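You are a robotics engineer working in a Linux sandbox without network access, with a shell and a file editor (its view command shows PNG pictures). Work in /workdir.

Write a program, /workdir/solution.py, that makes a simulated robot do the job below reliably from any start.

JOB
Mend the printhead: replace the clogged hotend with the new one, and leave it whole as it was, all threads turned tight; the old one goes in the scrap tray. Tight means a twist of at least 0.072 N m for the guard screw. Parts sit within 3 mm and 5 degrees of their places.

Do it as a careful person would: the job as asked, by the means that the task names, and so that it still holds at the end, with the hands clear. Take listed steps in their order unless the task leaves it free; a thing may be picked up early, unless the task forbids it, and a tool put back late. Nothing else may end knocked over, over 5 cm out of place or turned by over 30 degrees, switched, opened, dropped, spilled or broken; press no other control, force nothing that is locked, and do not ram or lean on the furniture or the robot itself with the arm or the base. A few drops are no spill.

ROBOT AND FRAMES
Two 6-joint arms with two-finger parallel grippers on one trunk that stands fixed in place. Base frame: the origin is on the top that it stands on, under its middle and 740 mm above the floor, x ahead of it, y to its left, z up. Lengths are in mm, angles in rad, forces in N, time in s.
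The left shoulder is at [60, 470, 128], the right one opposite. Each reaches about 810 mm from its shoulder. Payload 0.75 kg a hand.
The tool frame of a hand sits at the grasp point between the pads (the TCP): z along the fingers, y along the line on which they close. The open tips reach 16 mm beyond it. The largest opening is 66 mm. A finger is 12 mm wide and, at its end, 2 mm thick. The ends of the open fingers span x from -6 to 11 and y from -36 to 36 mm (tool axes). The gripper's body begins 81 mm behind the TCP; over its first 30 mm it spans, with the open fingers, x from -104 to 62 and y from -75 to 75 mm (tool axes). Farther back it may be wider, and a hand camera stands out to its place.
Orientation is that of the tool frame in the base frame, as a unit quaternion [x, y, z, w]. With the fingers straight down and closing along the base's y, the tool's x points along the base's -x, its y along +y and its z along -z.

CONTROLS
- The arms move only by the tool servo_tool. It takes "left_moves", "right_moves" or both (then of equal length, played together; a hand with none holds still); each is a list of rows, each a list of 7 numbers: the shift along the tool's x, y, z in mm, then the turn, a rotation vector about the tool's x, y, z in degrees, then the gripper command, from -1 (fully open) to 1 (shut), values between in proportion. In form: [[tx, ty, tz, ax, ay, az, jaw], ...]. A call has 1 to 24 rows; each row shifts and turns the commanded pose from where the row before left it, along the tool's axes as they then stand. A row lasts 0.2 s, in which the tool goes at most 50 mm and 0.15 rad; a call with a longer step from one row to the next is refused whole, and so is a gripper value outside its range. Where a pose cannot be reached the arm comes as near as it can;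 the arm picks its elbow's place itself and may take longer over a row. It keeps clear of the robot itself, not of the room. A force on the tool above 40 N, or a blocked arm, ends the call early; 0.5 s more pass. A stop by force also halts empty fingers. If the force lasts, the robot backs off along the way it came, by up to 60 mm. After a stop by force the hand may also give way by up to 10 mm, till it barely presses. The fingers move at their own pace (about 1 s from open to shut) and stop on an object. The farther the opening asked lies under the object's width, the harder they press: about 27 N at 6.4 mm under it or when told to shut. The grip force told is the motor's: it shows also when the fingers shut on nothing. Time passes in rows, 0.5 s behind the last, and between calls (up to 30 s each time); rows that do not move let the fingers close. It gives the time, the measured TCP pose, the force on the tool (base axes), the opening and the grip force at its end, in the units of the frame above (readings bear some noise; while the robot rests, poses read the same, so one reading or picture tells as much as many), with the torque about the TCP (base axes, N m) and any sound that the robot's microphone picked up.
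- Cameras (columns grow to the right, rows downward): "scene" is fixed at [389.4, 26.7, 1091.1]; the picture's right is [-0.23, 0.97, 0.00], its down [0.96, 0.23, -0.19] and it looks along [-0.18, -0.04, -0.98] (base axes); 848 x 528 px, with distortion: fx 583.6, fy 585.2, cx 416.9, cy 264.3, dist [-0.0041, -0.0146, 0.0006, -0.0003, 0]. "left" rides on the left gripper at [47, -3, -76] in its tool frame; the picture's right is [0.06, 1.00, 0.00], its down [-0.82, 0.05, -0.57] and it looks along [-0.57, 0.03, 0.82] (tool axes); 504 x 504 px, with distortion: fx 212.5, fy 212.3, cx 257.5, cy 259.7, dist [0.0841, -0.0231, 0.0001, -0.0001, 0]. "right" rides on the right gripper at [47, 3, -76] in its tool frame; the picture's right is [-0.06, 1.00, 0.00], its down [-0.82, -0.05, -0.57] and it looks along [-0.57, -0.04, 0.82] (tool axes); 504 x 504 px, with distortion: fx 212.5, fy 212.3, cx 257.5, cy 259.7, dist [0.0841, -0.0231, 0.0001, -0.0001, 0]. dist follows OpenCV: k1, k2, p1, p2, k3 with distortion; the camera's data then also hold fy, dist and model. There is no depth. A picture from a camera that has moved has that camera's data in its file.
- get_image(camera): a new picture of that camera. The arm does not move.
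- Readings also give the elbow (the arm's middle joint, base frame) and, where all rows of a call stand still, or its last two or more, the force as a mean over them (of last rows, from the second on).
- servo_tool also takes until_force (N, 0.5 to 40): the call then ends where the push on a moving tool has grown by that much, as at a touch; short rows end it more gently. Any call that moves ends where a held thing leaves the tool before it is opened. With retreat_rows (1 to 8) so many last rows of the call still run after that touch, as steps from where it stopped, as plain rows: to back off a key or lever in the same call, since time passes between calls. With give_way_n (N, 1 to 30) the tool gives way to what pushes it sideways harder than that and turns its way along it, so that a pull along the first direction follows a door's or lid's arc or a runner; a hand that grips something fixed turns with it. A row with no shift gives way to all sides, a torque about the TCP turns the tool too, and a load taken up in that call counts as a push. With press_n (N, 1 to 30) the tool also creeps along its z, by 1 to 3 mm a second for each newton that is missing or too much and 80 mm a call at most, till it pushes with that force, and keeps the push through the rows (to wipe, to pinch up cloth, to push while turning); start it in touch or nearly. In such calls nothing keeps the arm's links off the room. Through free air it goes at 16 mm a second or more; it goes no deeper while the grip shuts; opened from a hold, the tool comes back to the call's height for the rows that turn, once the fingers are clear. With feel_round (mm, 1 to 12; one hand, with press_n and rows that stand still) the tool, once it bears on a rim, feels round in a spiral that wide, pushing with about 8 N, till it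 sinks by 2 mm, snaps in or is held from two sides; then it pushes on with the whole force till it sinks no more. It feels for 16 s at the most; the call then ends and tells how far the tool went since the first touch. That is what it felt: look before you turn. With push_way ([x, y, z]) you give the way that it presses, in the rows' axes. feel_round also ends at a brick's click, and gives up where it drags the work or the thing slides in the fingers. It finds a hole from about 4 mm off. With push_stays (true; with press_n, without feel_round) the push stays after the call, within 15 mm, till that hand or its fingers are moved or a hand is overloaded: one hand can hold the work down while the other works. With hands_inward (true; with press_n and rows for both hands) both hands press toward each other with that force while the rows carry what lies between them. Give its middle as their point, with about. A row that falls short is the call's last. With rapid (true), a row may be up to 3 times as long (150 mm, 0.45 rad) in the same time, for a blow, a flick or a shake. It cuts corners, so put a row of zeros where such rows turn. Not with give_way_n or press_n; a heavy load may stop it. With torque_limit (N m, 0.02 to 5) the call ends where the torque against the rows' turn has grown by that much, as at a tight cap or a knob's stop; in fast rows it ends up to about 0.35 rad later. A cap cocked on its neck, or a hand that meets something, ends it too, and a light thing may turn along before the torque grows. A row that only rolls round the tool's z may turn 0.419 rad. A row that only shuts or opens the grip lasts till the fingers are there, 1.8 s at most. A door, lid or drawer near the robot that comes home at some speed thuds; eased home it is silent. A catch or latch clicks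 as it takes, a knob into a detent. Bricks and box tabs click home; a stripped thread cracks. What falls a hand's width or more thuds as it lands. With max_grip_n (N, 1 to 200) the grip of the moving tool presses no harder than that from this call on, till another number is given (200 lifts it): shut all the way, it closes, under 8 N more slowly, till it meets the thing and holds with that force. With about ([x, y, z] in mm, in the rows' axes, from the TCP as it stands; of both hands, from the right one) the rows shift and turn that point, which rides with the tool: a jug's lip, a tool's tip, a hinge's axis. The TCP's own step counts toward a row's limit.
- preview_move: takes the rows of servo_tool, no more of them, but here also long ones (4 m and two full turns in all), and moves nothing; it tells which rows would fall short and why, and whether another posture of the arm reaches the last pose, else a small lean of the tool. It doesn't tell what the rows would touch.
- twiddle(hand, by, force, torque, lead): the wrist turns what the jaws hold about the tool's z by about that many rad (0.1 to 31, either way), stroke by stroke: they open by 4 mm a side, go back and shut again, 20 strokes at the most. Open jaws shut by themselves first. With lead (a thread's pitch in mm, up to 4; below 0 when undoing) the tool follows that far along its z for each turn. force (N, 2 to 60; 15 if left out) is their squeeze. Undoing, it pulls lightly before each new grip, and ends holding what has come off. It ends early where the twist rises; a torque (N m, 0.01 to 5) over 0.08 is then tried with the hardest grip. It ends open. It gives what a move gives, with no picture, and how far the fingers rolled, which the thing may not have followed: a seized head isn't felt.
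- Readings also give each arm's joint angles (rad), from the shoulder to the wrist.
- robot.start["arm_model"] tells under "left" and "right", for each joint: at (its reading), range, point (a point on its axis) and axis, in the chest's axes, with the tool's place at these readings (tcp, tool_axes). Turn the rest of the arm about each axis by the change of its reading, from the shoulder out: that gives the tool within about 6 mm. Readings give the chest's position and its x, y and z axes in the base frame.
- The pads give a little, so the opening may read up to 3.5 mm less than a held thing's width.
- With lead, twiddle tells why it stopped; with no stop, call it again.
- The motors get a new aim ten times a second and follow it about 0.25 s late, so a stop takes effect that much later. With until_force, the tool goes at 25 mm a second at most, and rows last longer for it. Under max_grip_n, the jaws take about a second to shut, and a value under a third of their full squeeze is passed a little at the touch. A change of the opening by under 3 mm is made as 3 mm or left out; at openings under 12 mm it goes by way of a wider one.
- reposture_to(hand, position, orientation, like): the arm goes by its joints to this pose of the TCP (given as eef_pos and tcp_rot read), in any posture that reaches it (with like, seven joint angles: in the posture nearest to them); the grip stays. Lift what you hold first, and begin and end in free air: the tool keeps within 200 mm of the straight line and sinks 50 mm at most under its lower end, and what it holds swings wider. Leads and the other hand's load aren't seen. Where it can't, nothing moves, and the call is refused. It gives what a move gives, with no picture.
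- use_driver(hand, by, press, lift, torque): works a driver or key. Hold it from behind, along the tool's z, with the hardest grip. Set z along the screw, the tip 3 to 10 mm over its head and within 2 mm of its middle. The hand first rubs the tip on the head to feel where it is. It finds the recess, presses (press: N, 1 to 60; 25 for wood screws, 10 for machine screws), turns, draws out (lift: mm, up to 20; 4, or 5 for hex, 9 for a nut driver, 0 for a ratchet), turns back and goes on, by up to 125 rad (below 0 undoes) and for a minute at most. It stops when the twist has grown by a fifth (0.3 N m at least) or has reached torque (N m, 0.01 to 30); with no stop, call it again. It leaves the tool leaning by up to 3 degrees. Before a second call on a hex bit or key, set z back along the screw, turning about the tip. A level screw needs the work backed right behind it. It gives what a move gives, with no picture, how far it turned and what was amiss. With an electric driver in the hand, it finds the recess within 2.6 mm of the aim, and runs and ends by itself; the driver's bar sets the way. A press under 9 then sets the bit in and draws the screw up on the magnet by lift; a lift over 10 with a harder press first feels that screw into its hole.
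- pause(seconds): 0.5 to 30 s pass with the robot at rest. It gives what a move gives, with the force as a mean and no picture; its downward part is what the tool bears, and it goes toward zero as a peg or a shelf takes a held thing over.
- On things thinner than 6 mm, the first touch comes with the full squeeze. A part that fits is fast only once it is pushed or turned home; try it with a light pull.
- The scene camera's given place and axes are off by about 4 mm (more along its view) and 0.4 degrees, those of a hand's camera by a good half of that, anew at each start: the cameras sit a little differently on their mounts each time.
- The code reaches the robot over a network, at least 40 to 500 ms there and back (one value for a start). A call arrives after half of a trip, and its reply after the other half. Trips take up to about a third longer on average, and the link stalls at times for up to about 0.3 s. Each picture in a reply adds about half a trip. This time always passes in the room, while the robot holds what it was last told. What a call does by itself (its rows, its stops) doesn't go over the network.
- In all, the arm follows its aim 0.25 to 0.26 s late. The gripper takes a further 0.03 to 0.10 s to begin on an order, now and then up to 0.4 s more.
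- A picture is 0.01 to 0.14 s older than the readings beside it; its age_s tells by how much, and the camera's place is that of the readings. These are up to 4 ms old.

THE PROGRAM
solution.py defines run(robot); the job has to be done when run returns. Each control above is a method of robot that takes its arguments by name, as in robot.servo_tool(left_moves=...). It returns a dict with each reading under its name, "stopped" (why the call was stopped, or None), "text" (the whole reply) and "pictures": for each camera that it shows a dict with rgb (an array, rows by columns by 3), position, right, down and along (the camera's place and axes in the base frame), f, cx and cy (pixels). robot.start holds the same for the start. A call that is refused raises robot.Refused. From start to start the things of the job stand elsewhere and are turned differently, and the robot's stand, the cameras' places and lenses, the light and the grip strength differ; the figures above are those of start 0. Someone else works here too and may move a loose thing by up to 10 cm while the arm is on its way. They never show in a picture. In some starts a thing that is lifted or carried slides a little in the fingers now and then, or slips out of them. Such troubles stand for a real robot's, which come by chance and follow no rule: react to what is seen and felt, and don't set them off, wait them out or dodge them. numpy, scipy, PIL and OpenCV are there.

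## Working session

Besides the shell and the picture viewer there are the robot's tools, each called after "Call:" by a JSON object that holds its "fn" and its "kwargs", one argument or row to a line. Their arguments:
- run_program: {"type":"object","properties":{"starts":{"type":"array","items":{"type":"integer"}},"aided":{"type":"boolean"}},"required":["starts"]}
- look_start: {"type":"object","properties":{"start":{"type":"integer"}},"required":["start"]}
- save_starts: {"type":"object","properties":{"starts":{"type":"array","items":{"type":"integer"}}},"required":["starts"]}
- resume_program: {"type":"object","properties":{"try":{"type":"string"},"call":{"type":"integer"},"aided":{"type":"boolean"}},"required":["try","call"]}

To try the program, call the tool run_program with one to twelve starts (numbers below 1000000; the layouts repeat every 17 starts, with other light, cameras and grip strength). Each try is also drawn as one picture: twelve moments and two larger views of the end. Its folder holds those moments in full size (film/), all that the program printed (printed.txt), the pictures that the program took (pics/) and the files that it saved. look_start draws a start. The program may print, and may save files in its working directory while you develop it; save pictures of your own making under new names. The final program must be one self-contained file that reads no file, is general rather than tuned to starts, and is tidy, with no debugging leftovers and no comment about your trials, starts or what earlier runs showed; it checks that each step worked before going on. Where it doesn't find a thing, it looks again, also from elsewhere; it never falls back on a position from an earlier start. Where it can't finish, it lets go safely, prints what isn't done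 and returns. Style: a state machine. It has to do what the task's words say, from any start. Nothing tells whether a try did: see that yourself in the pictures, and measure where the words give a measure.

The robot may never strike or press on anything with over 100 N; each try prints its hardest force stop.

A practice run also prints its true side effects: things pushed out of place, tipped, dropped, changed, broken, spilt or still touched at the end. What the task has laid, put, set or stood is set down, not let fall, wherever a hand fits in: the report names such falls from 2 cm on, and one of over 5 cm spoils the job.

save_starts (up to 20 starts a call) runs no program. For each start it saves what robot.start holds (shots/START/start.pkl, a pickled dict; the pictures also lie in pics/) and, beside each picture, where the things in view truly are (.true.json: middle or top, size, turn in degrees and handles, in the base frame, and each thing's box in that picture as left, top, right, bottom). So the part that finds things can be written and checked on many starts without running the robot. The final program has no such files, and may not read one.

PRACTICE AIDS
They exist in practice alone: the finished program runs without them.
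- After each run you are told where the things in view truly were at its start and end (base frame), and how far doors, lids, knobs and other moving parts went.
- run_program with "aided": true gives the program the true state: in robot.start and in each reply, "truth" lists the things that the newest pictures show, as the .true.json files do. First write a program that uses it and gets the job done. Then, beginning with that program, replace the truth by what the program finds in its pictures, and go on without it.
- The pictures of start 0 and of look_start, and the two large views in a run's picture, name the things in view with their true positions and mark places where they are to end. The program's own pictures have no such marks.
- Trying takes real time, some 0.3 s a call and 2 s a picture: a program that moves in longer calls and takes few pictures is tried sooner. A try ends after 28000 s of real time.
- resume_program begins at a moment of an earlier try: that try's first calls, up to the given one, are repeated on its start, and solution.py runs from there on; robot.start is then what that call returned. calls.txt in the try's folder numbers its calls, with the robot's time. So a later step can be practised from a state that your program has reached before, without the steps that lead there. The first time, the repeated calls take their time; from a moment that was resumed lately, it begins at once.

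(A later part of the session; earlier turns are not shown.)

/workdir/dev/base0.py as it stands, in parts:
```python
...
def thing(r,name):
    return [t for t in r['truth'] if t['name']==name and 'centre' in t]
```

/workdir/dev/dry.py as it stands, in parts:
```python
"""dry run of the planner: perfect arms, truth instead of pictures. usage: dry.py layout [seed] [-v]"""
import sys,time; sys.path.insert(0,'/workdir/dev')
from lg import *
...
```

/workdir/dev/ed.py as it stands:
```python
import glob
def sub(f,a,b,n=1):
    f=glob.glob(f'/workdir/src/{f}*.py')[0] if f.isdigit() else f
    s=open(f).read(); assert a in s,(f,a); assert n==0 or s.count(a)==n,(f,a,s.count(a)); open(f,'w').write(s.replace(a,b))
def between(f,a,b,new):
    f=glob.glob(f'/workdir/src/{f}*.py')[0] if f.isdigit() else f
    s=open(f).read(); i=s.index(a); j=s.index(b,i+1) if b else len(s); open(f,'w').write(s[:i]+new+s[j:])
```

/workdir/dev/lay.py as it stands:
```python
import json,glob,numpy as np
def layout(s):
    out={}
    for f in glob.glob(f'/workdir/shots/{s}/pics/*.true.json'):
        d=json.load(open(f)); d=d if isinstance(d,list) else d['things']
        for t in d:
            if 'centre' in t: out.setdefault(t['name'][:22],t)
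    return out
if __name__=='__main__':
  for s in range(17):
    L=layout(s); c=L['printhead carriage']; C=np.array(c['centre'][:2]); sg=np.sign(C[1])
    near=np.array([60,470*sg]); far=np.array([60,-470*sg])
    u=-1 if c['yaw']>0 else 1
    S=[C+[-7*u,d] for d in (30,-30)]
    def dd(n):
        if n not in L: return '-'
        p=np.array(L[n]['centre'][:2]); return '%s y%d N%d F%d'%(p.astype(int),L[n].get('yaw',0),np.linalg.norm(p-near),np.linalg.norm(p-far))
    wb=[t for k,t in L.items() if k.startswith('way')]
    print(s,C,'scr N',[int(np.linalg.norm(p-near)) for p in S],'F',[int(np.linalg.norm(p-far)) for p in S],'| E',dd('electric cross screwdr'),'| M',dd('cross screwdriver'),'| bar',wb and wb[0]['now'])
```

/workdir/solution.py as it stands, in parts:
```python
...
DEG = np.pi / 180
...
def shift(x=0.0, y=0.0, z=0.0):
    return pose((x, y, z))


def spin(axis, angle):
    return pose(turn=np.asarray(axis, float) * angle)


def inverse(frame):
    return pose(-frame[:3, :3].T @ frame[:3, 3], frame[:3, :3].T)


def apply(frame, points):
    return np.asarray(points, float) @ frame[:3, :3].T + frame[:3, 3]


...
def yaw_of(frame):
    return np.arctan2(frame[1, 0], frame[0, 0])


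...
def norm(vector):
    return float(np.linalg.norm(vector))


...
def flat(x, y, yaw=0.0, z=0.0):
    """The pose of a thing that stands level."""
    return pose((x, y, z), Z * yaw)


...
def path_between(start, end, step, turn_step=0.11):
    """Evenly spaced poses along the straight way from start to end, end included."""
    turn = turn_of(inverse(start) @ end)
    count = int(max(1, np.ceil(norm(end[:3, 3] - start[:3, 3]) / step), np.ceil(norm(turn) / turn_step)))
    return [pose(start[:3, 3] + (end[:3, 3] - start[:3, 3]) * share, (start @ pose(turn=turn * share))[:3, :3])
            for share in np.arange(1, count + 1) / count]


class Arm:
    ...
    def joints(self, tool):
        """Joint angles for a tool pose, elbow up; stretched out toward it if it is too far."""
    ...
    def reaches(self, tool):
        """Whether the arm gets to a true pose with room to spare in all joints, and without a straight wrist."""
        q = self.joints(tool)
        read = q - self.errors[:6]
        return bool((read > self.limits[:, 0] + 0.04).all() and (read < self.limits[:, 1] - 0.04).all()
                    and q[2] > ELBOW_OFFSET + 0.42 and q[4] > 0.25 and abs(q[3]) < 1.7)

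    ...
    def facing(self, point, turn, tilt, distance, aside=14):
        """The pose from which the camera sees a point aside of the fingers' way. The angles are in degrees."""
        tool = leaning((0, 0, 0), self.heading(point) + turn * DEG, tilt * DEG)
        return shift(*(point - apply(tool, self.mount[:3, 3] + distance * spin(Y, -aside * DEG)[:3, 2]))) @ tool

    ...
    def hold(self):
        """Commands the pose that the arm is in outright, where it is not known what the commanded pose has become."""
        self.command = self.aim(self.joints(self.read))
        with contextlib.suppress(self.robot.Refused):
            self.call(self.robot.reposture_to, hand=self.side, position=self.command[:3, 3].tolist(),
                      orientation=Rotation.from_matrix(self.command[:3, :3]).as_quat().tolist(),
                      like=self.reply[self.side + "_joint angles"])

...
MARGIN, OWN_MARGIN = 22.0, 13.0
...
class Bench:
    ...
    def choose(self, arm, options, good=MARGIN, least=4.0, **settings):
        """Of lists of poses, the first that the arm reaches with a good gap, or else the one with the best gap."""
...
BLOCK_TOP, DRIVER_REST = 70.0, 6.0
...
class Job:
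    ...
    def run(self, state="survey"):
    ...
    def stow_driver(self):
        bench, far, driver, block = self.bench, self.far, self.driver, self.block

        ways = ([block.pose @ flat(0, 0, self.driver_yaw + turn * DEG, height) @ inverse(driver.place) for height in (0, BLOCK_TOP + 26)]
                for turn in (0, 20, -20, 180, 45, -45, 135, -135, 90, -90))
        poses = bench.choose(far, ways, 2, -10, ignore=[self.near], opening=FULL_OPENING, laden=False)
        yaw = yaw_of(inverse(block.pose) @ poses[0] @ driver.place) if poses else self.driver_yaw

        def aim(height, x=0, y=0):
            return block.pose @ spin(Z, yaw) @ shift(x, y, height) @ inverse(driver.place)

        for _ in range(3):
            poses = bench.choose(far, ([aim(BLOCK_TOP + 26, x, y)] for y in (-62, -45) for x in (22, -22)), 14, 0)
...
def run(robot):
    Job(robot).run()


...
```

```bash
cd /workdir; awk 'length>126 {print FILENAME":"FNR": "$0}' src/*.py; sed -n 96,101p src/30_shapes.py
```

```text
src/30_shapes.py:46:     return [outline(ring[~beside_rim], 39.4, 43.5, eye, GREEN), all_round[all_round[:, 2] < 37], *post_holes(43.5, eye, GREEN)]
src/30_shapes.py:100:         return [silhouette((*sorted((side * 12, side * length)), -5, 5, 98, 106), 0.5, eye, colour, 1.5) for side, length, colour in ends]
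src/30_shapes.py:142:                   [(-52, 0, -38, 38, 54, 57), (-52, 0, -36, 36, 32, 44), (-64, 64, -22, 22, 10, 41), (-79, 79, -65, 65, 0, 3)],
src/40_arm.py:107:         self.read = pose(reply[self.side + "_eef_pos"], self.forward(np.delete(reply[self.side + "_joint angles"], 2))[:3, :3])
src/40_arm.py:199:         commands = [part for start, end in zip([self.command] + commands, commands) for part in path_between(start, end, 48, 0.14)]
src/40_arm.py:262:         """Comes to a true pose from the end of run, with a run-up in every joint, so that their friction acts the same each time."""
src/40_arm.py:266:         way = np.sign(np.select([np.abs(above - goal) > 0.002, np.abs(along) > 20], [above - goal, along], (1, 1, 1, -1, 1, 1)))
src/40_arm.py:284:         """Lowers the hand by its shoulder alone, with the other joints slack, so that none of them slips and shifts it aside."""
src/40_arm.py:292:         self.call(self.robot.servo_tool, **{self.side + "_moves": [[0] * 6 + [self.jaw]] * 2}, press_n=force, feel_round=width)
src/60_job.py:108:         for lying, height, tilts, left in ((90, 50.5, (45, 52), 0), (180, 48, (45,), 90), (90, 49, (0,), 90), (180, 49, (0,), 180)):
src/60_job.py:116:                       for points in (grid((-31, -27), (-2, 2), [49 + 3.5 * side]), grid((-45, -13), (-16, 16), [49 + 5 * side])))
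src/60_job.py:209:         self.learn_arm(self.near, [[self.near.facing(guard, turn + twist, tilt, distance + more) for more in (0, 40, 90) for twist in (0, -turn / 3)]
src/60_job.py:218:         self.learn_arm(self.far, [[self.far.facing(guard, turn, tilt, distance) for distance in (210, 250, 300, 360) for turn in turns]
src/60_job.py:333:         chosen = [poses[0] for poses in (self.bench.choose(arm, ([view] for view in options), good=45, least=20) for options in views) if poses]
src/60_job.py:360:         loose = [thing for thing in (self.block, self.driver, self.tray, self.guard, self.duct, self.clamp, self.new, self.old, self.fan)
src/60_job.py:364:             if thing.fallen and thing is not self.driver and (np.abs(apply(inverse(self.nest.pose), thing.middle)[:2]) < (72, 55)).all():
src/60_job.py:375:         grasps = sorted(hold.grasps, key=lambda grasp: (round(1 + (hold.start @ grasp)[2, 2], 3), abs(arm.joints(frame @ grasp)[5]) > 2.2))
src/60_job.py:386:         """Shuts the fingers on a piece, where it sits or lies. They take aim above the table, and above the duct, which tips."""
src/60_job.py:414:             arm.settle(shift(0, 0, hover) @ target, 1.2 if hover else 0.7, 5, (0, 0, TIP), (hold.off(target, 10) - target)[:3, 3])
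src/60_job.py:463:             yaws = yaw_of(holder.pose) - yaw_of(piece.hold.end @ inverse(piece.place)) + np.array([0, 45, -45, 90, -90, 135, -135, 180]) * DEG
src/60_job.py:617:                     if self.room(points).min() > 13 and all(np.linalg.norm(points[:, :2] - other, axis=1).min() > 75 for other in waiting):
src/60_job.py:631:             yaws = yaw_of(self.nest.pose) + np.array([0, 45, -45, 90, -90] + [135, -135, 180] * (not piece.hold.upright)) * DEG
src/60_job.py:853:             ways = [way for way in (driver.pose, driver.pose @ spin(Z, np.pi)) if far.reaches(way @ shift(0, 0, BLOCK_TOP + 24) @ hold)]
src/60_job.py:877:         hold = next((hold for hold in holds if all(far.reaches(self.over(screw, 35) @ hold) for screw in self.screws)), holds[-1])
src/60_job.py:903:         ways = ([block.pose @ flat(0, 0, self.driver_yaw + turn * DEG, height) @ inverse(driver.place) for height in (0, BLOCK_TOP + 26)]
src/60_job.py:951:                    if all(near.reaches(tool) and near_gap(near.joints(tool)) > MARGIN for tool in (station @ pinch, station @ pinch @ shift(0, 0, -70)))]
def bar_shape(red_side, red_out):
    """The driver's way bar, with its red end toward the given side of x. With that end out, it drives screws in."""
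    def bar_edges(eye):
        ends = ((red_side, 30 if red_out else 20, RED), (-red_side, 20 if red_out else 30, GREEN))
        return [silhouette((*sorted((side * 12, side * length)), -5, 5, 98, 106), 0.5, eye, colour, 1.5) for side, length, colour in ends]
```

```bash
cd /workdir; cp -r src /tmp/src_095; cat > /tmp/e2.py <<'EOF'
import sys; sys.path.insert(0,'/workdir/dev')
from ed import *
sub('30','''0.5, eye, colour, 1.5) for side, length, colour in ends]''','''0.5, eye, colour, 1.5)
                for side, length, colour in ends]''')
sub('40','''        commands = [part for start, end in zip([self.command] + commands, commands) for part in path_between(start, end, 48, 0.14)]
''','''        legs = zip([self.command] + commands, commands)
        commands = [part for start, end in legs for part in path_between(start, end, 48, 0.14)]
''')
sub('40','"""Comes to a true pose from the end of run, with a run-up in every joint, so that their friction acts the same each time."""',
 '"""Comes to a true pose from the end of run. Every joint gets a run-up, so that its friction acts alike each time."""')
sub('60','''        for lying, height, tilts, left in ((90, 50.5, (45, 52), 0), (180, 48, (45,), 90), (90, 49, (0,), 90), (180, 49, (0,), 180)):
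''','''        turns = ((90, 50.5, (45, 52), 0), (180, 48, (45,), 90), (90, 49, (0,), 90), (180, 49, (0,), 180))
        for lying, height, tilts, left in turns:
''')
sub('60','''distance + more) for more in (0, 40, 90) for twist in (0, -turn / 3)]
''','''distance + more)
                                    for more in (0, 40, 90) for twist in (0, -turn / 3)]
''')
sub('60','''self.far.facing(guard, turn, tilt, distance) for distance in (210, 250, 300, 360) for turn in turns]
''','''self.far.facing(guard, turn, tilt, distance)
                                   for distance in (210, 250, 300, 360) for turn in turns]
''')
sub('60','''        chosen = [poses[0] for poses in (self.bench.choose(arm, ([view] for view in options), good=45, least=20) for options in views) if poses]
''','''        choices = (self.bench.choose(arm, ([view] for view in options), good=45, least=20) for options in views)
        chosen = [poses[0] for poses in choices if poses]
''')
sub('60','''        loose = [thing for thing in (self.block, self.driver, self.tray, self.guard, self.duct, self.clamp, self.new, self.old, self.fan)
                 if (thing.on is None or thing.fallen) and (thing is not self.fan or thing.place is not None)]
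''','''        things = (self.block, self.driver, self.tray, self.guard, self.duct, self.clamp, self.new, self.old, self.fan)
        loose = [thing for thing in things
                 if (thing.on is None or thing.fallen) and (thing is not self.fan or thing.place is not None)]
''')
sub('60','''            if thing.fallen and thing is not self.driver and (np.abs(apply(inverse(self.nest.pose), thing.middle)[:2]) < (72, 55)).all():
''','''            dropped = thing.fallen and thing is not self.driver
            if dropped and (np.abs(apply(inverse(self.nest.pose), thing.middle)[:2]) < (72, 55)).all():
''')
sub('60','''        grasps = sorted(hold.grasps, key=lambda grasp: (round(1 + (hold.start @ grasp)[2, 2], 3), abs(arm.joints(frame @ grasp)[5]) > 2.2))
''','''        grasps = sorted(hold.grasps,
                        key=lambda grasp: (round(1 + (hold.start @ grasp)[2, 2], 3), abs(arm.joints(frame @ grasp)[5]) > 2.2))
''')
sub('60','''            yaws = yaw_of(holder.pose) - yaw_of(piece.hold.end @ inverse(piece.place)) + np.array([0, 45, -45, 90, -90, 135, -135, 180]) * DEG
''','''            yaw = yaw_of(holder.pose) - yaw_of(piece.hold.end @ inverse(piece.place))
            yaws = yaw + np.array([0, 45, -45, 90, -90, 135, -135, 180]) * DEG
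''')
sub('60','''                    if self.room(points).min() > 13 and all(np.linalg.norm(points[:, :2] - other, axis=1).min() > 75 for other in waiting):
''','''                    gaps = (np.linalg.norm(points[:, :2] - other, axis=1).min() for other in waiting)
                    if self.room(points).min() > 13 and all(gap > 75 for gap in gaps):
''')
sub('60','''            ways = [way for way in (driver.pose, driver.pose @ spin(Z, np.pi)) if far.reaches(way @ shift(0, 0, BLOCK_TOP + 24) @ hold)]
''','''            ways = [way for way in (driver.pose, driver.pose @ spin(Z, np.pi))
                    if far.reaches(way @ shift(0, 0, BLOCK_TOP + 24) @ hold)]
''')
sub('60','''        bench, far, driver, block = self.bench, self.far, self.driver, self.block

        ways = ([block.pose @ flat(0, 0, self.driver_yaw + turn * DEG, height) @ inverse(driver.place) for height in (0, BLOCK_TOP + 26)]
                for turn''','''        bench, far, driver, block = self.bench, self.far, self.driver, self.block
        ways = ([block.pose @ flat(0, 0, self.driver_yaw + turn * DEG, height) @ inverse(driver.place)
                 for height in (0, BLOCK_TOP + 26)]
                for turn''')
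sub('60','''                   if all(near.reaches(tool) and near_gap(near.joints(tool)) > MARGIN for tool in (station @ pinch, station @ pinch @ shift(0, 0, -70)))]
''','''                   if all(near.reaches(tool) and near_gap(near.joints(tool)) > MARGIN
                          for tool in (station @ pinch, station @ pinch @ shift(0, 0, -70)))]
''')
EOF
python3 /tmp/e2.py; python3 dev/lint.py; (cd dev; timeout 400 env PYTHONPATH=$PYTHONPATH:/workdir/dev python3 dry.py "range(0,17,3)" "[0]" | tail -8 | cut -c1-200); cat src/*.py > solution.py; python3 -c "import ast;ast.parse(open('solution.py').read())"; head -30 solution.py
```

```text
undefined set()
unused []
attrs set()
lines 2504 long>130 0
0 0 ok 274 521s 6cpu r:hotend1 l:hotend4 r:hotend3
3 0 ok 266 530s 8cpu r:hotend1 l:hotend4
6 0 ok 277 536s 8cpu l:hotend1 r:hotend4 l:hotend1
9 0 ok 263 503s 13cpu l:hotend1 r:hotend4
12 0 ok 274 527s 6cpu l:hotend1 r:hotend4 l:hotend2
15 0 ok 262 507s 6cpu l:hotend1 r:hotend4
import contextlib
import itertools

import cv2
import numpy as np
from scipy.spatial.transform import Rotation

# --------------------------------------------------------------------------- geometry
# Poses are 4 x 4 matrices; lengths are in mm and angles in rad.

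X, Y, Z = np.eye(3)
DEG = np.pi / 180


def pose(position=(0, 0, 0), turn=(0, 0, 0)):
    """A pose from a position and a rotation (a rotation vector or a matrix)."""
    out = np.eye(4)
    turn = np.asarray(turn, float)
    out[:3, :3] = turn if turn.ndim == 2 else cv2.Rodrigues(turn)[0]
    out[:3, 3] = position
    return out


def shift(x=0.0, y=0.0, z=0.0):
    return pose((x, y, z))


def spin(axis, angle):
    return pose(turn=np.asarray(axis, float) * angle)

<string>:152: RuntimeWarning: invalid value encountered in divide
```

Call:
{"fn": "run_program", "kwargs": {
  "starts": [55,56,57,58,59,60,61,62,63,64],
  "aided": false
}}

```text
start 55: the simulator could not run this start; take another

start 56: the simulator could not run this start; take another

start 57: the program ran to its end; ended at 1173 s after 800 calls; force stops 0; side effects: none; picture: runs/096_start57/film.png
truly, at the start (base frame, mm): new hotend middle [216.0, -60.0, 11.0], turned -126.0 degrees; neck clamp middle [131.0, 70.0, 35.0], turned -90.0 degrees; fan duct middle [112.0, 70.0, 29.0], turned -90.0 degrees; small fan middle [109.0, 70.0, 49.0], turned -90.0 degrees; fan guard middle [112.0, 70.0, 53.0], turned -90.0 degrees; guard screw middle [131.0, 100.0, 54.0], turned -90.0 degrees; guard screw middle [131.0, 40.0, 54.0], turned -90.0 degrees; clogged hotend middle [106.0, 70.0, 23.0], turned -90.0 degrees; scrap tray top [18.0, -275.0, 4.0], turned -90.0 degrees; cross screwdriver middle [152.0, -160.0, 101.0], turned -94.0 degrees; electric cross screwdriver middle [148.0, -243.0, 159.0], turned -94.0 degrees; way bar (green end pushed in: it drives in; red: o middle [153.0, -244.0, 108.0], slid to -5.0 (shut -5.0, open 5.0); leaflet middle [426.0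, 11.0, 133.0], turned -78.0 degrees; electric cross screwdriver shaft middle [147.0, -244.0, 55.0], turned to -0.0 degrees (shut 0.0, open 360.0); tool block middle [150.0, -201.0, 35.0], turned -94.0 degrees; printhead carriage middle [138.0, 70.0, 30.0], turned -90.0 degrees
truly, at the end (base frame, mm): new hotend middle [107.0, 70.0, 23.0], turned -90.0 degrees; neck clamp middle [132.0, 69.0, 35.0], turned -90.0 degrees; fan duct middle [113.0, 69.0, 29.0], turned -90.0 degrees; small fan middle [110.0, 70.0, 49.0], turned -90.0 degrees; fan guard middle [113.0, 69.0, 53.0], turned -90.0 degrees; guard screw middle [131.0, 100.0, 54.0], turned -4.0 degrees; guard screw middle [131.0, 40.0, 54.0], turned -59.0 degrees; clogged hotend middle [16.0, -262.0, 15.0], turned -30.0 degrees; scrap tray top [18.0, -275.0, 4.0], turned -90.0 degrees; electric cross screwdriver middle [145.0, -242.0, 159.0], turned -91.0 degrees; cross screwdriver middle [152.0, -160.0, 101.0], turned -94.0 degrees; electric cross screwdriver shaft middle [147.0, -243.0, 55.0], turned to 6386.1 degrees (shut 0.0, open 360.0); tool block middle [150.0, -201.0, 35.0], turned -94.0 degrees; scrap tray middle [18.0, -275.0, 13.0], turned -90.0 degrees; screw block middle [-2.0, 240.0, 7.0], turned -90.0 degrees; printhead carriage middle [138.0, 70.0, 30.0], turned -90.0 degrees
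truly, parts that move: way bar (green end pushed in: it drives in; red: o slides from -5 (shut) to 5 (open) mm: -5 at the start, -5 to 5 on the way, -5 at the end; electric cross screwdriver shaft turns from 0 (shut) to 360 (open) degrees: -0 at the start, -0 to 11049.6 on the way, 6386.1 at the end
Trouble: the neck clamp does not sit right
Done: the new hotend is in, the guard screws are tight, and the clogged hotend lies in the scrap tray.

start 58: the program ran to its end; ended at 1227 s after 759 calls; force stops 0; side effects: none; picture: runs/096_start58/film.png
truly, at the start (base frame, mm): new hotend middle [111.0, -82.0, 11.0], turned 61.0 degrees; neck clamp middle [181.0, 70.0, 35.0], turned -90.0 degrees; fan duct middle [162.0, 70.0, 29.0], turned -90.0 degrees; small fan middle [159.0, 70.0, 49.0], turned -90.0 degrees; fan guard middle [162.0, 70.0, 53.0], turned -90.0 degrees; guard screw middle [181.0, 100.0, 54.0], turned -90.0 degrees; guard screw middle [181.0, 40.0, 54.0], turned -90.0 degrees; clogged hotend middle [156.0, 70.0, 23.0], turned -90.0 degrees; scrap tray top [126.0, -235.0, 4.0], turned -115.0 degrees; cross screwdriver middle [307.0, -222.0, 101.0], turned -79.0 degrees; electric cross screwdriver middle [324.0, -303.0, 159.0], turned -79.0 degrees; leaflet middle [443.0, 117.0, 133.0], turned -85.0 degrees; way bar (green end pushed in: it drives in; red: o middle [329.0, -303.0, 108.0], slid to -5.0 (shut -5.0, open 5.0); tool block middle [315.0, -262.0, 35.0], turned -79.0 degrees; electric cross screwdriver shaft middle [324.0, -304.0, 55.0], turned to -0.0 degrees (shut 0.0, open 360.0); printhead carriage middle [188.0, 70.0, 30.0], turned -90.0 degrees
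truly, at the end (base frame, mm): new hotend middle [156.0, 70.0, 23.0], turned -90.0 degrees; neck clamp middle [181.0, 70.0, 35.0], turned -91.0 degrees; fan duct middle [162.0, 70.0, 29.0], turned -90.0 degrees; small fan middle [159.0, 70.0, 49.0], turned -90.0 degrees; fan guard middle [162.0, 70.0, 53.0], turned -90.0 degrees; guard screw middle [181.0, 100.0, 54.0], turned 47.0 degrees; guard screw middle [181.0, 40.0, 54.0], turned -131.0 degrees; clogged hotend middle [126.0, -233.0, 15.0], turned -25.0 degrees; scrap tray top [127.0, -233.0, 4.0], turned -115.0 degrees; electric cross screwdriver middle [324.0, -302.0, 159.0], turned -88.0 degrees; cross screwdriver middle [307.0, -222.0, 101.0], turned -79.0 degrees; way bar (green end pushed in: it drives in; red: o middle [329.0, -302.0, 109.0], slid to -5.0 (shut -5.0, open 5.0); scrap tray middle [127.0, -233.0, 13.0], turned -115.0 degrees; screw block middle [48.0, 240.0, 7.0], turned -90.0 degrees; electric cross screwdriver shaft middle [324.0, -304.0, 55.0], turned to 8261.2 degrees (shut 0.0, open 360.0); tool block middle [315.0, -262.0, 35.0], turned -79.0 degrees
truly, parts that move: way bar (green end pushed in: it drives in; red: o slides from -5 (shut) to 5 (open) mm: -5 at the start, -5 to 5 on the way, -5 at the end; electric cross screwdriver shaft turns from 0 (shut) to 360 (open) degrees: -0 at the start, -0 to 12701.1 on the way, 8261.2 at the end
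Done: the new hotend is in, the guard screws are tight, and the clogged hotend lies in the scrap tray.

start 59: the program ran to its end; ended at 1061 s after 741 calls; force stops 0; side effects: none; picture: runs/096_start59/film.png
truly, at the start (base frame, mm): new hotend middle [220.0, -10.0, 11.0], turned 38.0 degrees; fan duct middle [112.0, 120.0, 29.0], turned -90.0 degrees; small fan middle [109.0, 120.0, 49.0], turned -90.0 degrees; fan guard middle [112.0, 120.0, 53.0], turned -90.0 degrees; guard screw middle [131.0, 150.0, 54.0], turned -90.0 degrees; guard screw middle [131.0, 90.0, 54.0], turned -90.0 degrees; clogged hotend middle [106.0, 120.0, 23.0], turned -90.0 degrees; scrap tray top [18.0, -225.0, 4.0], turned -90.0 degrees; cross screwdriver middle [148.0, -131.0, 101.0], turned -76.0 degrees; leaflet middle [413.0, 199.0, 133.0], turned -85.0 degrees; electric cross screwdriver middle [169.0, -211.0, 159.0], turned -76.0 degrees; tool block middle [158.0, -171.0, 35.0], turned -76.0 degrees; printhead carriage middle [138.0, 120.0, 30.0], turned -90.0 degrees; scrap tray middle [18.0, -225.0, 13.0], turned -90.0 degrees; screw block middle [-2.0, 290.0, 7.0], turned -90.0 degrees
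truly, at the end (base frame, mm): new hotend middle [106.0, 120.0, 23.0], turned -90.0 degrees; fan duct middle [111.0, 120.0, 29.0], turned -90.0 degrees; small fan middle [108.0, 120.0, 49.0], turned -90.0 degrees; fan guard middle [111.0, 119.0, 53.0], turned -90.0 degrees; guard screw middle [131.0, 150.0, 54.0], turned -99.0 degrees; guard screw middle [131.0, 90.0, 54.0], turned 102.0 degrees; clogged hotend middle [7.0, -224.0, 15.0], turned 1.0 degrees; scrap tray top [12.0, -224.0, 4.0], turned -90.0 degrees; electric cross screwdriver middle [169.0, -210.0, 159.0], turned -89.0 degrees; way bar (green end pushed in: it drives in; red: o middle [174.0, -211.0, 109.0], slid to -5.0 (shut -5.0, open 5.0); cross screwdriver middle [149.0, -131.0, 101.0], turned -75.0 degrees; tool block middle [159.0, -171.0, 35.0], turned -75.0 degrees; printhead carriage middle [138.0, 120.0, 30.0], turned -90.0 degrees; scrap tray middle [12.0, -224.0, 13.0], turned -90.0 degrees; screw block middle [-2.0, 290.0, 7.0], turned -90.0 degrees; leaflet middle [413.0, 199.0, 133.0], turned -85.0 degrees
truly, parts that move: way bar (green end pushed in: it drives in; red: o slides from -5 (shut) to 5 (open) mm: -5 at the start, -5 to 5 on the way, -5 at the end; electric cross screwdriver shaft turns from 0 (shut) to 360 (open) degrees: -0 at the start, -0 to 10114.2 on the way, 5558.4 at the end
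Trouble: the neck clamp does not sit right
Done: the new hotend is in, the guard screws are tight, and the clogged hotend lies in the scrap tray.

start 60: the program ran to its end; ended at 995 s after 683 calls; force stops 0; side effects: none; picture: runs/096_start60/film.png
truly, at the start (base frame, mm): new hotend middle [234.0, -46.0, 11.0], turned -57.0 degrees; fan duct middle [162.0, 70.0, 29.0], turned -90.0 degrees; small fan middle [159.0, 70.0, 49.0], turned -90.0 degrees; fan guard middle [162.0, 70.0, 53.0], turned -90.0 degrees; guard screw middle [181.0, 100.0, 54.0], turned -90.0 degrees; guard screw middle [181.0, 40.0, 54.0], turned -90.0 degrees; clogged hotend middle [156.0, 70.0, 23.0], turned -90.0 degrees; scrap tray top [68.0, -275.0, 4.0], turned -90.0 degrees; cross screwdriver middle [186.0, -177.0, 101.0], turned -88.0 degrees; electric cross screwdriver middle [190.0, -260.0, 159.0], turned -88.0 degrees; way bar (green end pushed in: it drives in; red: o middle [195.0, -260.0, 108.0], slid to -5.0 (shut -5.0, open 5.0); leaflet middle [442.0, 22.0, 133.0], turned -96.0 degrees; electric cross screwdriver shaft middle [189.0, -260.0, 55.0], turned to -0.0 degrees (shut 0.0, open 360.0); tool block middle [188.0, -218.0, 35.0], turned -88.0 degrees; printhead carriage middle [188.0, 70.0, 30.0], turned -90.0 degrees; scrap tray middle [68.0, -275.0, 13.0], turned -90.0 degrees
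truly, at the end (base frame, mm): new hotend middle [157.0, 70.0, 23.0], turned -91.0 degrees; neck clamp middle [181.0, 69.0, 35.0], turned -91.0 degrees; fan duct middle [162.0, 69.0, 29.0], turned -90.0 degrees; small fan middle [159.0, 69.0, 49.0], turned -90.0 degrees; fan guard middle [162.0, 69.0, 53.0], turned -90.0 degrees; guard screw middle [181.0, 100.0, 54.0], turned -6.0 degrees; guard screw middle [181.0, 40.0, 54.0], turned 76.0 degrees; clogged hotend middle [66.0, -263.0, 15.0], turned 30.0 degrees; scrap tray top [68.0, -274.0, 4.0], turned -90.0 degrees; electric cross screwdriver middle [191.0, -259.0, 159.0], turned -88.0 degrees; cross screwdriver middle [186.0, -177.0, 101.0], turned -88.0 degrees; way bar (green end pushed in: it drives in; red: o middle [195.0, -259.0, 108.0], slid to -5.0 (shut -5.0, open 5.0); electric cross screwdriver shaft middle [189.0, -260.0, 55.0], turned to 6478.7 degrees (shut 0.0, open 360.0); tool block middle [188.0, -218.0, 35.0], turned -88.0 degrees; scrap tray middle [68.0, -274.0, 13.0], turned -90.0 degrees; screw block middle [48.0, 240.0, 7.0], turned -90.0 degrees
truly, parts that move: way bar (green end pushed in: it drives in; red: o slides from -5 (shut) to 5 (open) mm: -5 at the start, -5 to 5 on the way, -5 at the end; electric cross screwdriver shaft turns from 0 (shut) to 360 (open) degrees: -0 at the start, -0 to 11145.5 on the way, 6478.7 at the end
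Done: the new hotend is in, the guard screws are tight, and the clogged hotend lies in the scrap tray.

start 61: the program ran to its end; ended at 998 s after 688 calls; force stops 0; side effects: none; picture: runs/096_start61/film.png
truly, at the start (base frame, mm): new hotend middle [274.0, -41.0, 11.0], turned -100.0 degrees; fan duct middle [162.0, 70.0, 29.0], turned -90.0 degrees; small fan middle [159.0, 70.0, 49.0], turned -90.0 degrees; fan guard middle [162.0, 70.0, 53.0], turned -90.0 degrees; guard screw middle [181.0, 100.0, 54.0], turned -90.0 degrees; guard screw middle [181.0, 40.0, 54.0], turned -90.0 degrees; scrap tray top [68.0, -275.0, 4.0], turned -90.0 degrees; electric cross screwdriver middle [251.0, -211.0, 159.0], turned -54.0 degrees; way bar (green end pushed in: it drives in; red: o middle [255.0, -209.0, 108.0], slid to -5.0 (shut -5.0, open 5.0); cross screwdriver middle [201.0, -145.0, 101.0], turned -54.0 degrees; tool block middle [225.0, -178.0, 35.0], turned -54.0 degrees; leaflet middle [472.0, 17.0, 133.0], turned -86.0 degrees; printhead carriage middle [188.0, 70.0, 30.0], turned -90.0 degrees; scrap tray middle [68.0, -275.0, 13.0], turned -90.0 degrees; screw block middle [48.0, 240.0, 7.0], turned -90.0 degrees
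truly, at the end (base frame, mm): new hotend middle [156.0, 69.0, 23.0], turned -90.0 degrees; neck clamp middle [182.0, 70.0, 35.0], turned -90.0 degrees; fan duct middle [162.0, 69.0, 29.0], turned -90.0 degrees; small fan middle [159.0, 69.0, 49.0], turned -90.0 degrees; fan guard middle [162.0, 69.0, 53.0], turned -90.0 degrees; guard screw middle [181.0, 100.0, 54.0], turned -39.0 degrees; guard screw middle [181.0, 40.0, 54.0], turned -19.0 degrees; clogged hotend middle [65.0, -270.0, 15.0], turned -91.0 degrees; scrap tray top [68.0, -273.0, 4.0], turned -90.0 degrees; electric cross screwdriver middle [250.0, -216.0, 159.0], turned -67.0 degrees; cross screwdriver middle [201.0, -145.0, 101.0], turned -54.0 degrees; way bar (green end pushed in: it drives in; red: o middle [255.0, -213.0, 109.0], slid to -5.0 (shut -5.0, open 5.0); electric cross screwdriver shaft middle [250.0, -213.0, 55.0], turned to 6556.7 degrees (shut 0.0, open 360.0); tool block middle [225.0, -178.0, 35.0], turned -54.0 degrees; scrap tray middle [68.0, -273.0, 13.0], turned -90.0 degrees; screw block middle [48.0, 240.0, 7.0], turned -90.0 degrees
truly, parts that move: way bar (green end pushed in: it drives in; red: o slides from -5 (shut) to 5 (open) mm: -5 at the start, -5 to 5 on the way, -5 at the end; electric cross screwdriver shaft turns from 0 (shut) to 360 (open) degrees: -0 at the start, -0 to 11013.8 on the way, 6556.7 at the end
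Done: the new hotend is in, the guard screws are tight, and the clogged hotend lies in the scrap tray.

start 62: the program ran to its end; ended at 920 s after 691 calls; force stops 0; side effects: none; picture: runs/096_start62/film.png
truly, at the start (base frame, mm): new hotend middle [158.0, -55.0, 11.0], turned 68.0 degrees; neck clamp middle [131.0, 70.0, 35.0], turned -90.0 degrees; fan duct middle [112.0, 70.0, 29.0], turned -90.0 degrees; small fan middle [109.0, 70.0, 49.0], turned -90.0 degrees; fan guard middle [112.0, 70.0, 53.0], turned -90.0 degrees; guard screw middle [131.0, 100.0, 54.0], turned -90.0 degrees; guard screw middle [131.0, 40.0, 54.0], turned -90.0 degrees; clogged hotend middle [106.0, 70.0, 23.0], turned -90.0 degrees; cross screwdriver middle [248.0, -239.0, 101.0], turned -101.0 degrees; leaflet middle [439.0, 102.0, 133.0], turned -83.0 degrees; electric cross screwdriver middle [233.0, -321.0, 159.0], turned -101.0 degrees; way bar (green end pushed in: it drives in; red: o middle [238.0, -322.0, 108.0], slid to -5.0 (shut -5.0, open 5.0); tool block middle [240.0, -280.0, 35.0], turned -101.0 degrees; electric cross screwdriver shaft middle [232.0, -321.0, 55.0], turned to -0.0 degrees (shut 0.0, open 360.0); printhead carriage middle [138.0, 70.0, 30.0], turned -90.0 degrees; scrap tray middle [81.0, -241.0, 13.0], turned -46.0 degrees
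truly, at the end (base frame, mm): new hotend middle [106.0, 69.0, 23.0], turned -90.0 degrees; neck clamp middle [131.0, 70.0, 35.0], turned -90.0 degrees; fan duct middle [112.0, 69.0, 29.0], turned -90.0 degrees; small fan middle [109.0, 69.0, 49.0], turned -90.0 degrees; fan guard middle [112.0, 69.0, 53.0], turned -90.0 degrees; guard screw middle [131.0, 100.0, 54.0], turned 70.0 degrees; guard screw middle [131.0, 40.0, 54.0], turned -144.0 degrees; clogged hotend middle [81.0, -239.0, 15.0], turned -47.0 degrees; scrap tray top [81.0, -240.0, 4.0], turned -46.0 degrees; electric cross screwdriver middle [229.0, -323.0, 159.0], turned -117.0 degrees; cross screwdriver middle [248.0, -239.0, 101.0], turned -101.0 degrees; way bar (green end pushed in: it drives in; red: o middle [235.0, -325.0, 109.0], slid to -5.0 (shut -5.0, open 5.0); electric cross screwdriver shaft middle [232.0, -322.0, 55.0], turned to 5985.2 degrees (shut 0.0, open 360.0); tool block middle [240.0, -280.0, 35.0], turned -101.0 degrees; scrap tray middle [81.0, -240.0, 13.0], turned -46.0 degrees; screw block middle [-2.0, 240.0, 7.0], turned -90.0 degrees
truly, parts that move: way bar (green end pushed in: it drives in; red: o slides from -5 (shut) to 5 (open) mm: -5 at the start, -5 to 5 on the way, -5 at the end; electric cross screwdriver shaft turns from 0 (shut) to 360 (open) degrees: -0 at the start, -0 to 10502.2 on the way, 5985.2 at the end
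Done: the new hotend is in, the guard screws are tight, and the clogged hotend lies in the scrap tray.

start 63: the program ran to its end; ended at 1025 s after 737 calls; force stops 0; side effects: none; picture: runs/096_start63/film.png
truly, at the start (base frame, mm): new hotend middle [287.0, -5.0, 11.0], turned 114.0 degrees; neck clamp middle [181.0, 120.0, 35.0], turned -90.0 degrees; fan duct middle [162.0, 120.0, 29.0], turned -90.0 degrees; small fan middle [159.0, 120.0, 49.0], turned -90.0 degrees; fan guard middle [162.0, 120.0, 53.0], turned -90.0 degrees; guard screw middle [181.0, 150.0, 54.0], turned -90.0 degrees; guard screw middle [181.0, 90.0, 54.0], turned -90.0 degrees; clogged hotend middle [156.0, 120.0, 23.0], turned -90.0 degrees; scrap tray top [68.0, -225.0, 4.0], turned -90.0 degrees; cross screwdriver middle [263.0, -101.0, 101.0], turned -97.0 degrees; electric cross screwdriver middle [254.0, -184.0, 159.0], turned -97.0 degrees; way bar (green end pushed in: it drives in; red: o middle [258.0, -184.0, 108.0], slid to -5.0 (shut -5.0, open 5.0); leaflet middle [463.0, 72.0, 133.0], turned -92.0 degrees; tool block middle [258.0, -142.0, 35.0], turned -97.0 degrees; electric cross screwdriver shaft middle [253.0, -184.0, 55.0], turned to -0.0 degrees (shut 0.0, open 360.0); printhead carriage middle [188.0, 120.0, 30.0], turned -90.0 degrees
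truly, at the end (base frame, mm): new hotend middle [156.0, 119.0, 23.0], turned -90.0 degrees; neck clamp middle [181.0, 119.0, 35.0], turned -90.0 degrees; fan duct middle [162.0, 120.0, 29.0], turned -90.0 degrees; small fan middle [159.0, 119.0, 49.0], turned -90.0 degrees; fan guard middle [162.0, 119.0, 53.0], turned -90.0 degrees; guard screw middle [181.0, 150.0, 54.0], turned -20.0 degrees; guard screw middle [181.0, 90.0, 54.0], turned -68.0 degrees; clogged hotend middle [65.0, -228.0, 15.0], turned -31.0 degrees; scrap tray top [68.0, -224.0, 4.0], turned -90.0 degrees; electric cross screwdriver middle [250.0, -186.0, 159.0], turned -96.0 degrees; way bar (green end pushed in: it drives in; red: o middle [256.0, -186.0, 109.0], slid to -5.0 (shut -5.0, open 5.0); cross screwdriver middle [263.0, -101.0, 101.0], turned -97.0 degrees; electric cross screwdriver shaft middle [252.0, -184.0, 55.0], turned to 5468.2 degrees (shut 0.0, open 360.0); scrap tray middle [68.0, -224.0, 13.0], turned -90.0 degrees; screw block middle [48.0, 290.0, 7.0], turned -90.0 degrees; tool block middle [258.0, -142.0, 35.0], turned -97.0 degrees
truly, parts that move: way bar (green end pushed in: it drives in; red: o slides from -5 (shut) to 5 (open) mm: -5 at the start, -5 to 5 on the way, -5 at the end; electric cross screwdriver shaft turns from 0 (shut) to 360 (open) degrees: -0 at the start, -0 to 9994.3 on the way, 5468.2 at the end
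Trouble: the driver's bar did not switch
Done: the new hotend is in, the guard screws are tight, and the clogged hotend lies in the scrap tray.

start 64: the program ran to its end; ended at 1107 s after 782 calls; force stops 0; side effects: none; picture: runs/096_start64/film.png
truly, at the start (base frame, mm): new hotend middle [212.0, -53.0, 11.0], turned 108.0 degrees; fan duct middle [162.0, 70.0, 29.0], turned -90.0 degrees; small fan middle [159.0, 70.0, 49.0], turned -90.0 degrees; fan guard middle [162.0, 70.0, 53.0], turned -90.0 degrees; guard screw middle [181.0, 100.0, 54.0], turned -90.0 degrees; clogged hotend middle [156.0, 70.0, 23.0], turned -90.0 degrees; scrap tray top [68.0, -275.0, 4.0], turned -90.0 degrees; leaflet middle [423.0, 67.0, 133.0], turned -98.0 degrees; cross screwdriver middle [180.0, -200.0, 101.0], turned -89.0 degrees; electric cross screwdriver middle [182.0, -283.0, 159.0], turned -89.0 degrees; printhead carriage middle [188.0, 70.0, 30.0], turned -90.0 degrees; tool block middle [180.0, -241.0, 35.0], turned -89.0 degrees; scrap tray middle [68.0, -275.0, 13.0], turned -90.0 degrees; screw block middle [48.0, 240.0, 7.0], turned -90.0 degrees
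truly, at the end (base frame, mm): new hotend middle [156.0, 69.0, 23.0], turned -90.0 degrees; fan duct middle [162.0, 69.0, 29.0], turned -90.0 degrees; small fan middle [159.0, 69.0, 49.0], turned -90.0 degrees; fan guard middle [162.0, 69.0, 53.0], turned -90.0 degrees; guard screw middle [181.0, 100.0, 54.0], turned 144.0 degrees; clogged hotend middle [68.0, -264.0, 15.0], turned 30.0 degrees; scrap tray top [68.0, -275.0, 4.0], turned -90.0 degrees; electric cross screwdriver middle [180.0, -285.0, 159.0], turned -104.0 degrees; cross screwdriver middle [180.0, -200.0, 101.0], turned -89.0 degrees; tool block middle [181.0, -241.0, 35.0], turned -89.0 degrees; scrap tray middle [68.0, -275.0, 13.0], turned -90.0 degrees; screw block middle [48.0, 240.0, 7.0], turned -90.0 degrees; printhead carriage middle [188.0, 70.0, 30.0], turned -90.0 degrees; leaflet middle [423.0, 67.0, 133.0], turned -98.0 degrees
truly, parts that move: way bar (green end pushed in: it drives in; red: o slides from -5 (shut) to 5 (open) mm: -5 at the start, -5 to 5 on the way, -5 at the end; electric cross screwdriver shaft turns from 0 (shut) to 360 (open) degrees: -0 at the start, -0 to 11019.6 on the way, 6532.3 at the end
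Trouble: the new hotend is not where it was
Trouble: the driver's bar did not switch
Done: the new hotend is in, the guard screws are tight, and the clogged hotend lies in the scrap tray.
```

```bash
cd /workdir; cat src/*.py | cmp - solution.py && echo same; mkdir -p /workdir/keep; cp solution.py keep/solution_096.py; cp -r src /tmp/src_096; ls runs | tail -12; ls runs/096_start64 runs/096_start64/film; ls runs/096_start64/pics | tail -8
```

```text
same
092_start53
093_start53
094_start53
095_start53
096_start57
096_start58
096_start59
096_start60
096_start61
096_start62
096_start63
096_start64
runs/096_start64:
calls.txt
film
film.png
pics
printed.txt
solution.py

runs/096_start64/film:
00_0s.png
01_49s.png
02_86s.png
03_137s.png
04_216s.png
05_292s.png
06_450s.png
07_565s.png
08_697s.png
09_865s.png
10_1011s.png
11_1107s.png
826_left.json
826_left.png
830_right.json
830_right.png
832_left.json
832_left.png
833_scene.json
833_scene.png
```

View /workdir/runs/096_start64/film.png

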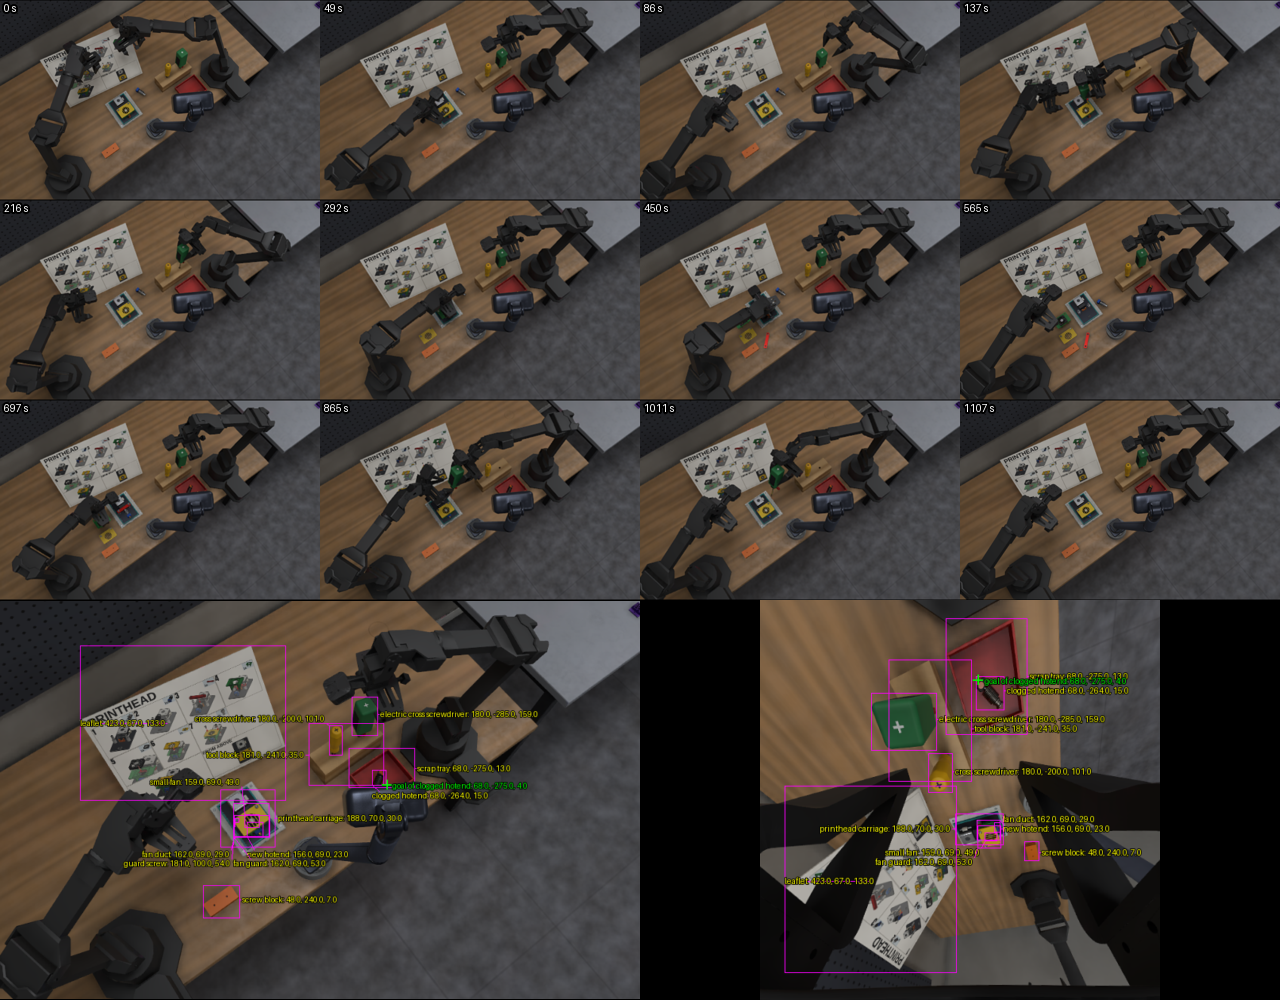

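```bash
cd /workdir; for s in 57 58 59 60 61 62 63 64; do d=runs/096_start$s; echo "$s: $(ls $d/pics | grep png | tail -8 | tr '\n' ' ')"; done; tail -30 runs/096_start64/calls.txt | cut -c1-110; cat runs/096_start64/pics/826_left.json | head -c 700; ls -l --time-style=full-iso runs/096_start*/film.png | cut -c25-
```

```text
57: 836_right.png 839_left.png 842_left.png 844_left.png 846_left.png 850_right.png 852_left.png 853_scene.png 
58: 794_right.png 798_left.png 801_left.png 803_left.png 805_left.png 809_right.png 811_left.png 812_scene.png 
59: 775_right.png 778_left.png 781_left.png 783_left.png 785_left.png 789_right.png 791_left.png 792_scene.png 
60: 715_right.png 719_left.png 722_left.png 724_left.png 726_left.png 730_right.png 732_left.png 733_scene.png 
61: 721_right.png 724_left.png 727_left.png 729_left.png 732_left.png 736_right.png 738_left.png 739_scene.png 
62: 722_right.png 726_left.png 729_left.png 731_left.png 733_left.png 737_right.png 739_left.png 740_scene.png 
63: 770_right.png 773_left.png 776_left.png 778_left.png 780_left.png 784_right.png 786_left.png 787_scene.png 
64: 816_right.png 819_left.png 822_left.png 824_left.png 826_left.png 830_right.png 832_left.png 833_scene.png 
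753 1064.6 s servo_tool
754 1066.1 s servo_tool
755 1067.1 s servo_tool
756 1068.9 s servo_tool
757 1070.4 s servo_tool
758 1071.2 s servo_tool
759 1072.7 s servo_tool
760 1074.5 s servo_tool
761 1075.6 s pause
762 1075.8 s get_image
763 1079.1 s servo_tool
764 1080.2 s pause
765 1080.4 s get_image
766 1085.7 s servo_tool
767 1086.8 s pause
768 1086.9 s get_image
769 1088.5 s pause
770 1088.7 s get_image
771 1090.4 s pause
772 1090.6 s get_image
773 1095.3 s servo_tool
774 1098.3 s servo_tool
775 1099.5 s pause
776 1099.7 s get_image
777 1100.9 s pause
778 1101.0 s get_image
779 1101.2 s get_image
780 1104.7 s servo_tool
781 1105.5 s servo_tool
782 1106.5 s servo_tool
{"position": [210.9, 155.2, 168.5], "right": [0.9177, -0.3972, 0.0058], "down": [-0.1732, -0.3869, 0.9057], "along": [-0.3575, -0.8322, -0.4238], "f": 212.5, "cx": 257.5, "cy": 259.7, "fy": 212.3, "dist": [0.0841, -0.0231, 0.0001, -0.0001, 0], "model": "radial", "age_s": 0.032} 1485548 1970-01-01 00:00:00.000000000 +0000 runs/096_start57/film.png
 1332865 1970-01-01 00:00:00.000000000 +0000 runs/096_start58/film.png
 1297628 1970-01-01 00:00:00.000000000 +0000 runs/096_start59/film.png
 1494042 1970-01-01 00:00:00.000000000 +0000 runs/096_start60/film.png
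 1405872 1970-01-01 00:00:00.000000000 +0000 runs/096_start61/film.png
 1559562 1970-01-01 00:00:00.000000000 +0000 runs/096_start62/film.png
 1468192 1970-01-01 00:00:00.000000000 +0000 runs/096_start63/film.png
 1433278 1970-01-01 00:00:00.000000000 +0000 runs/096_start64/film.png
```

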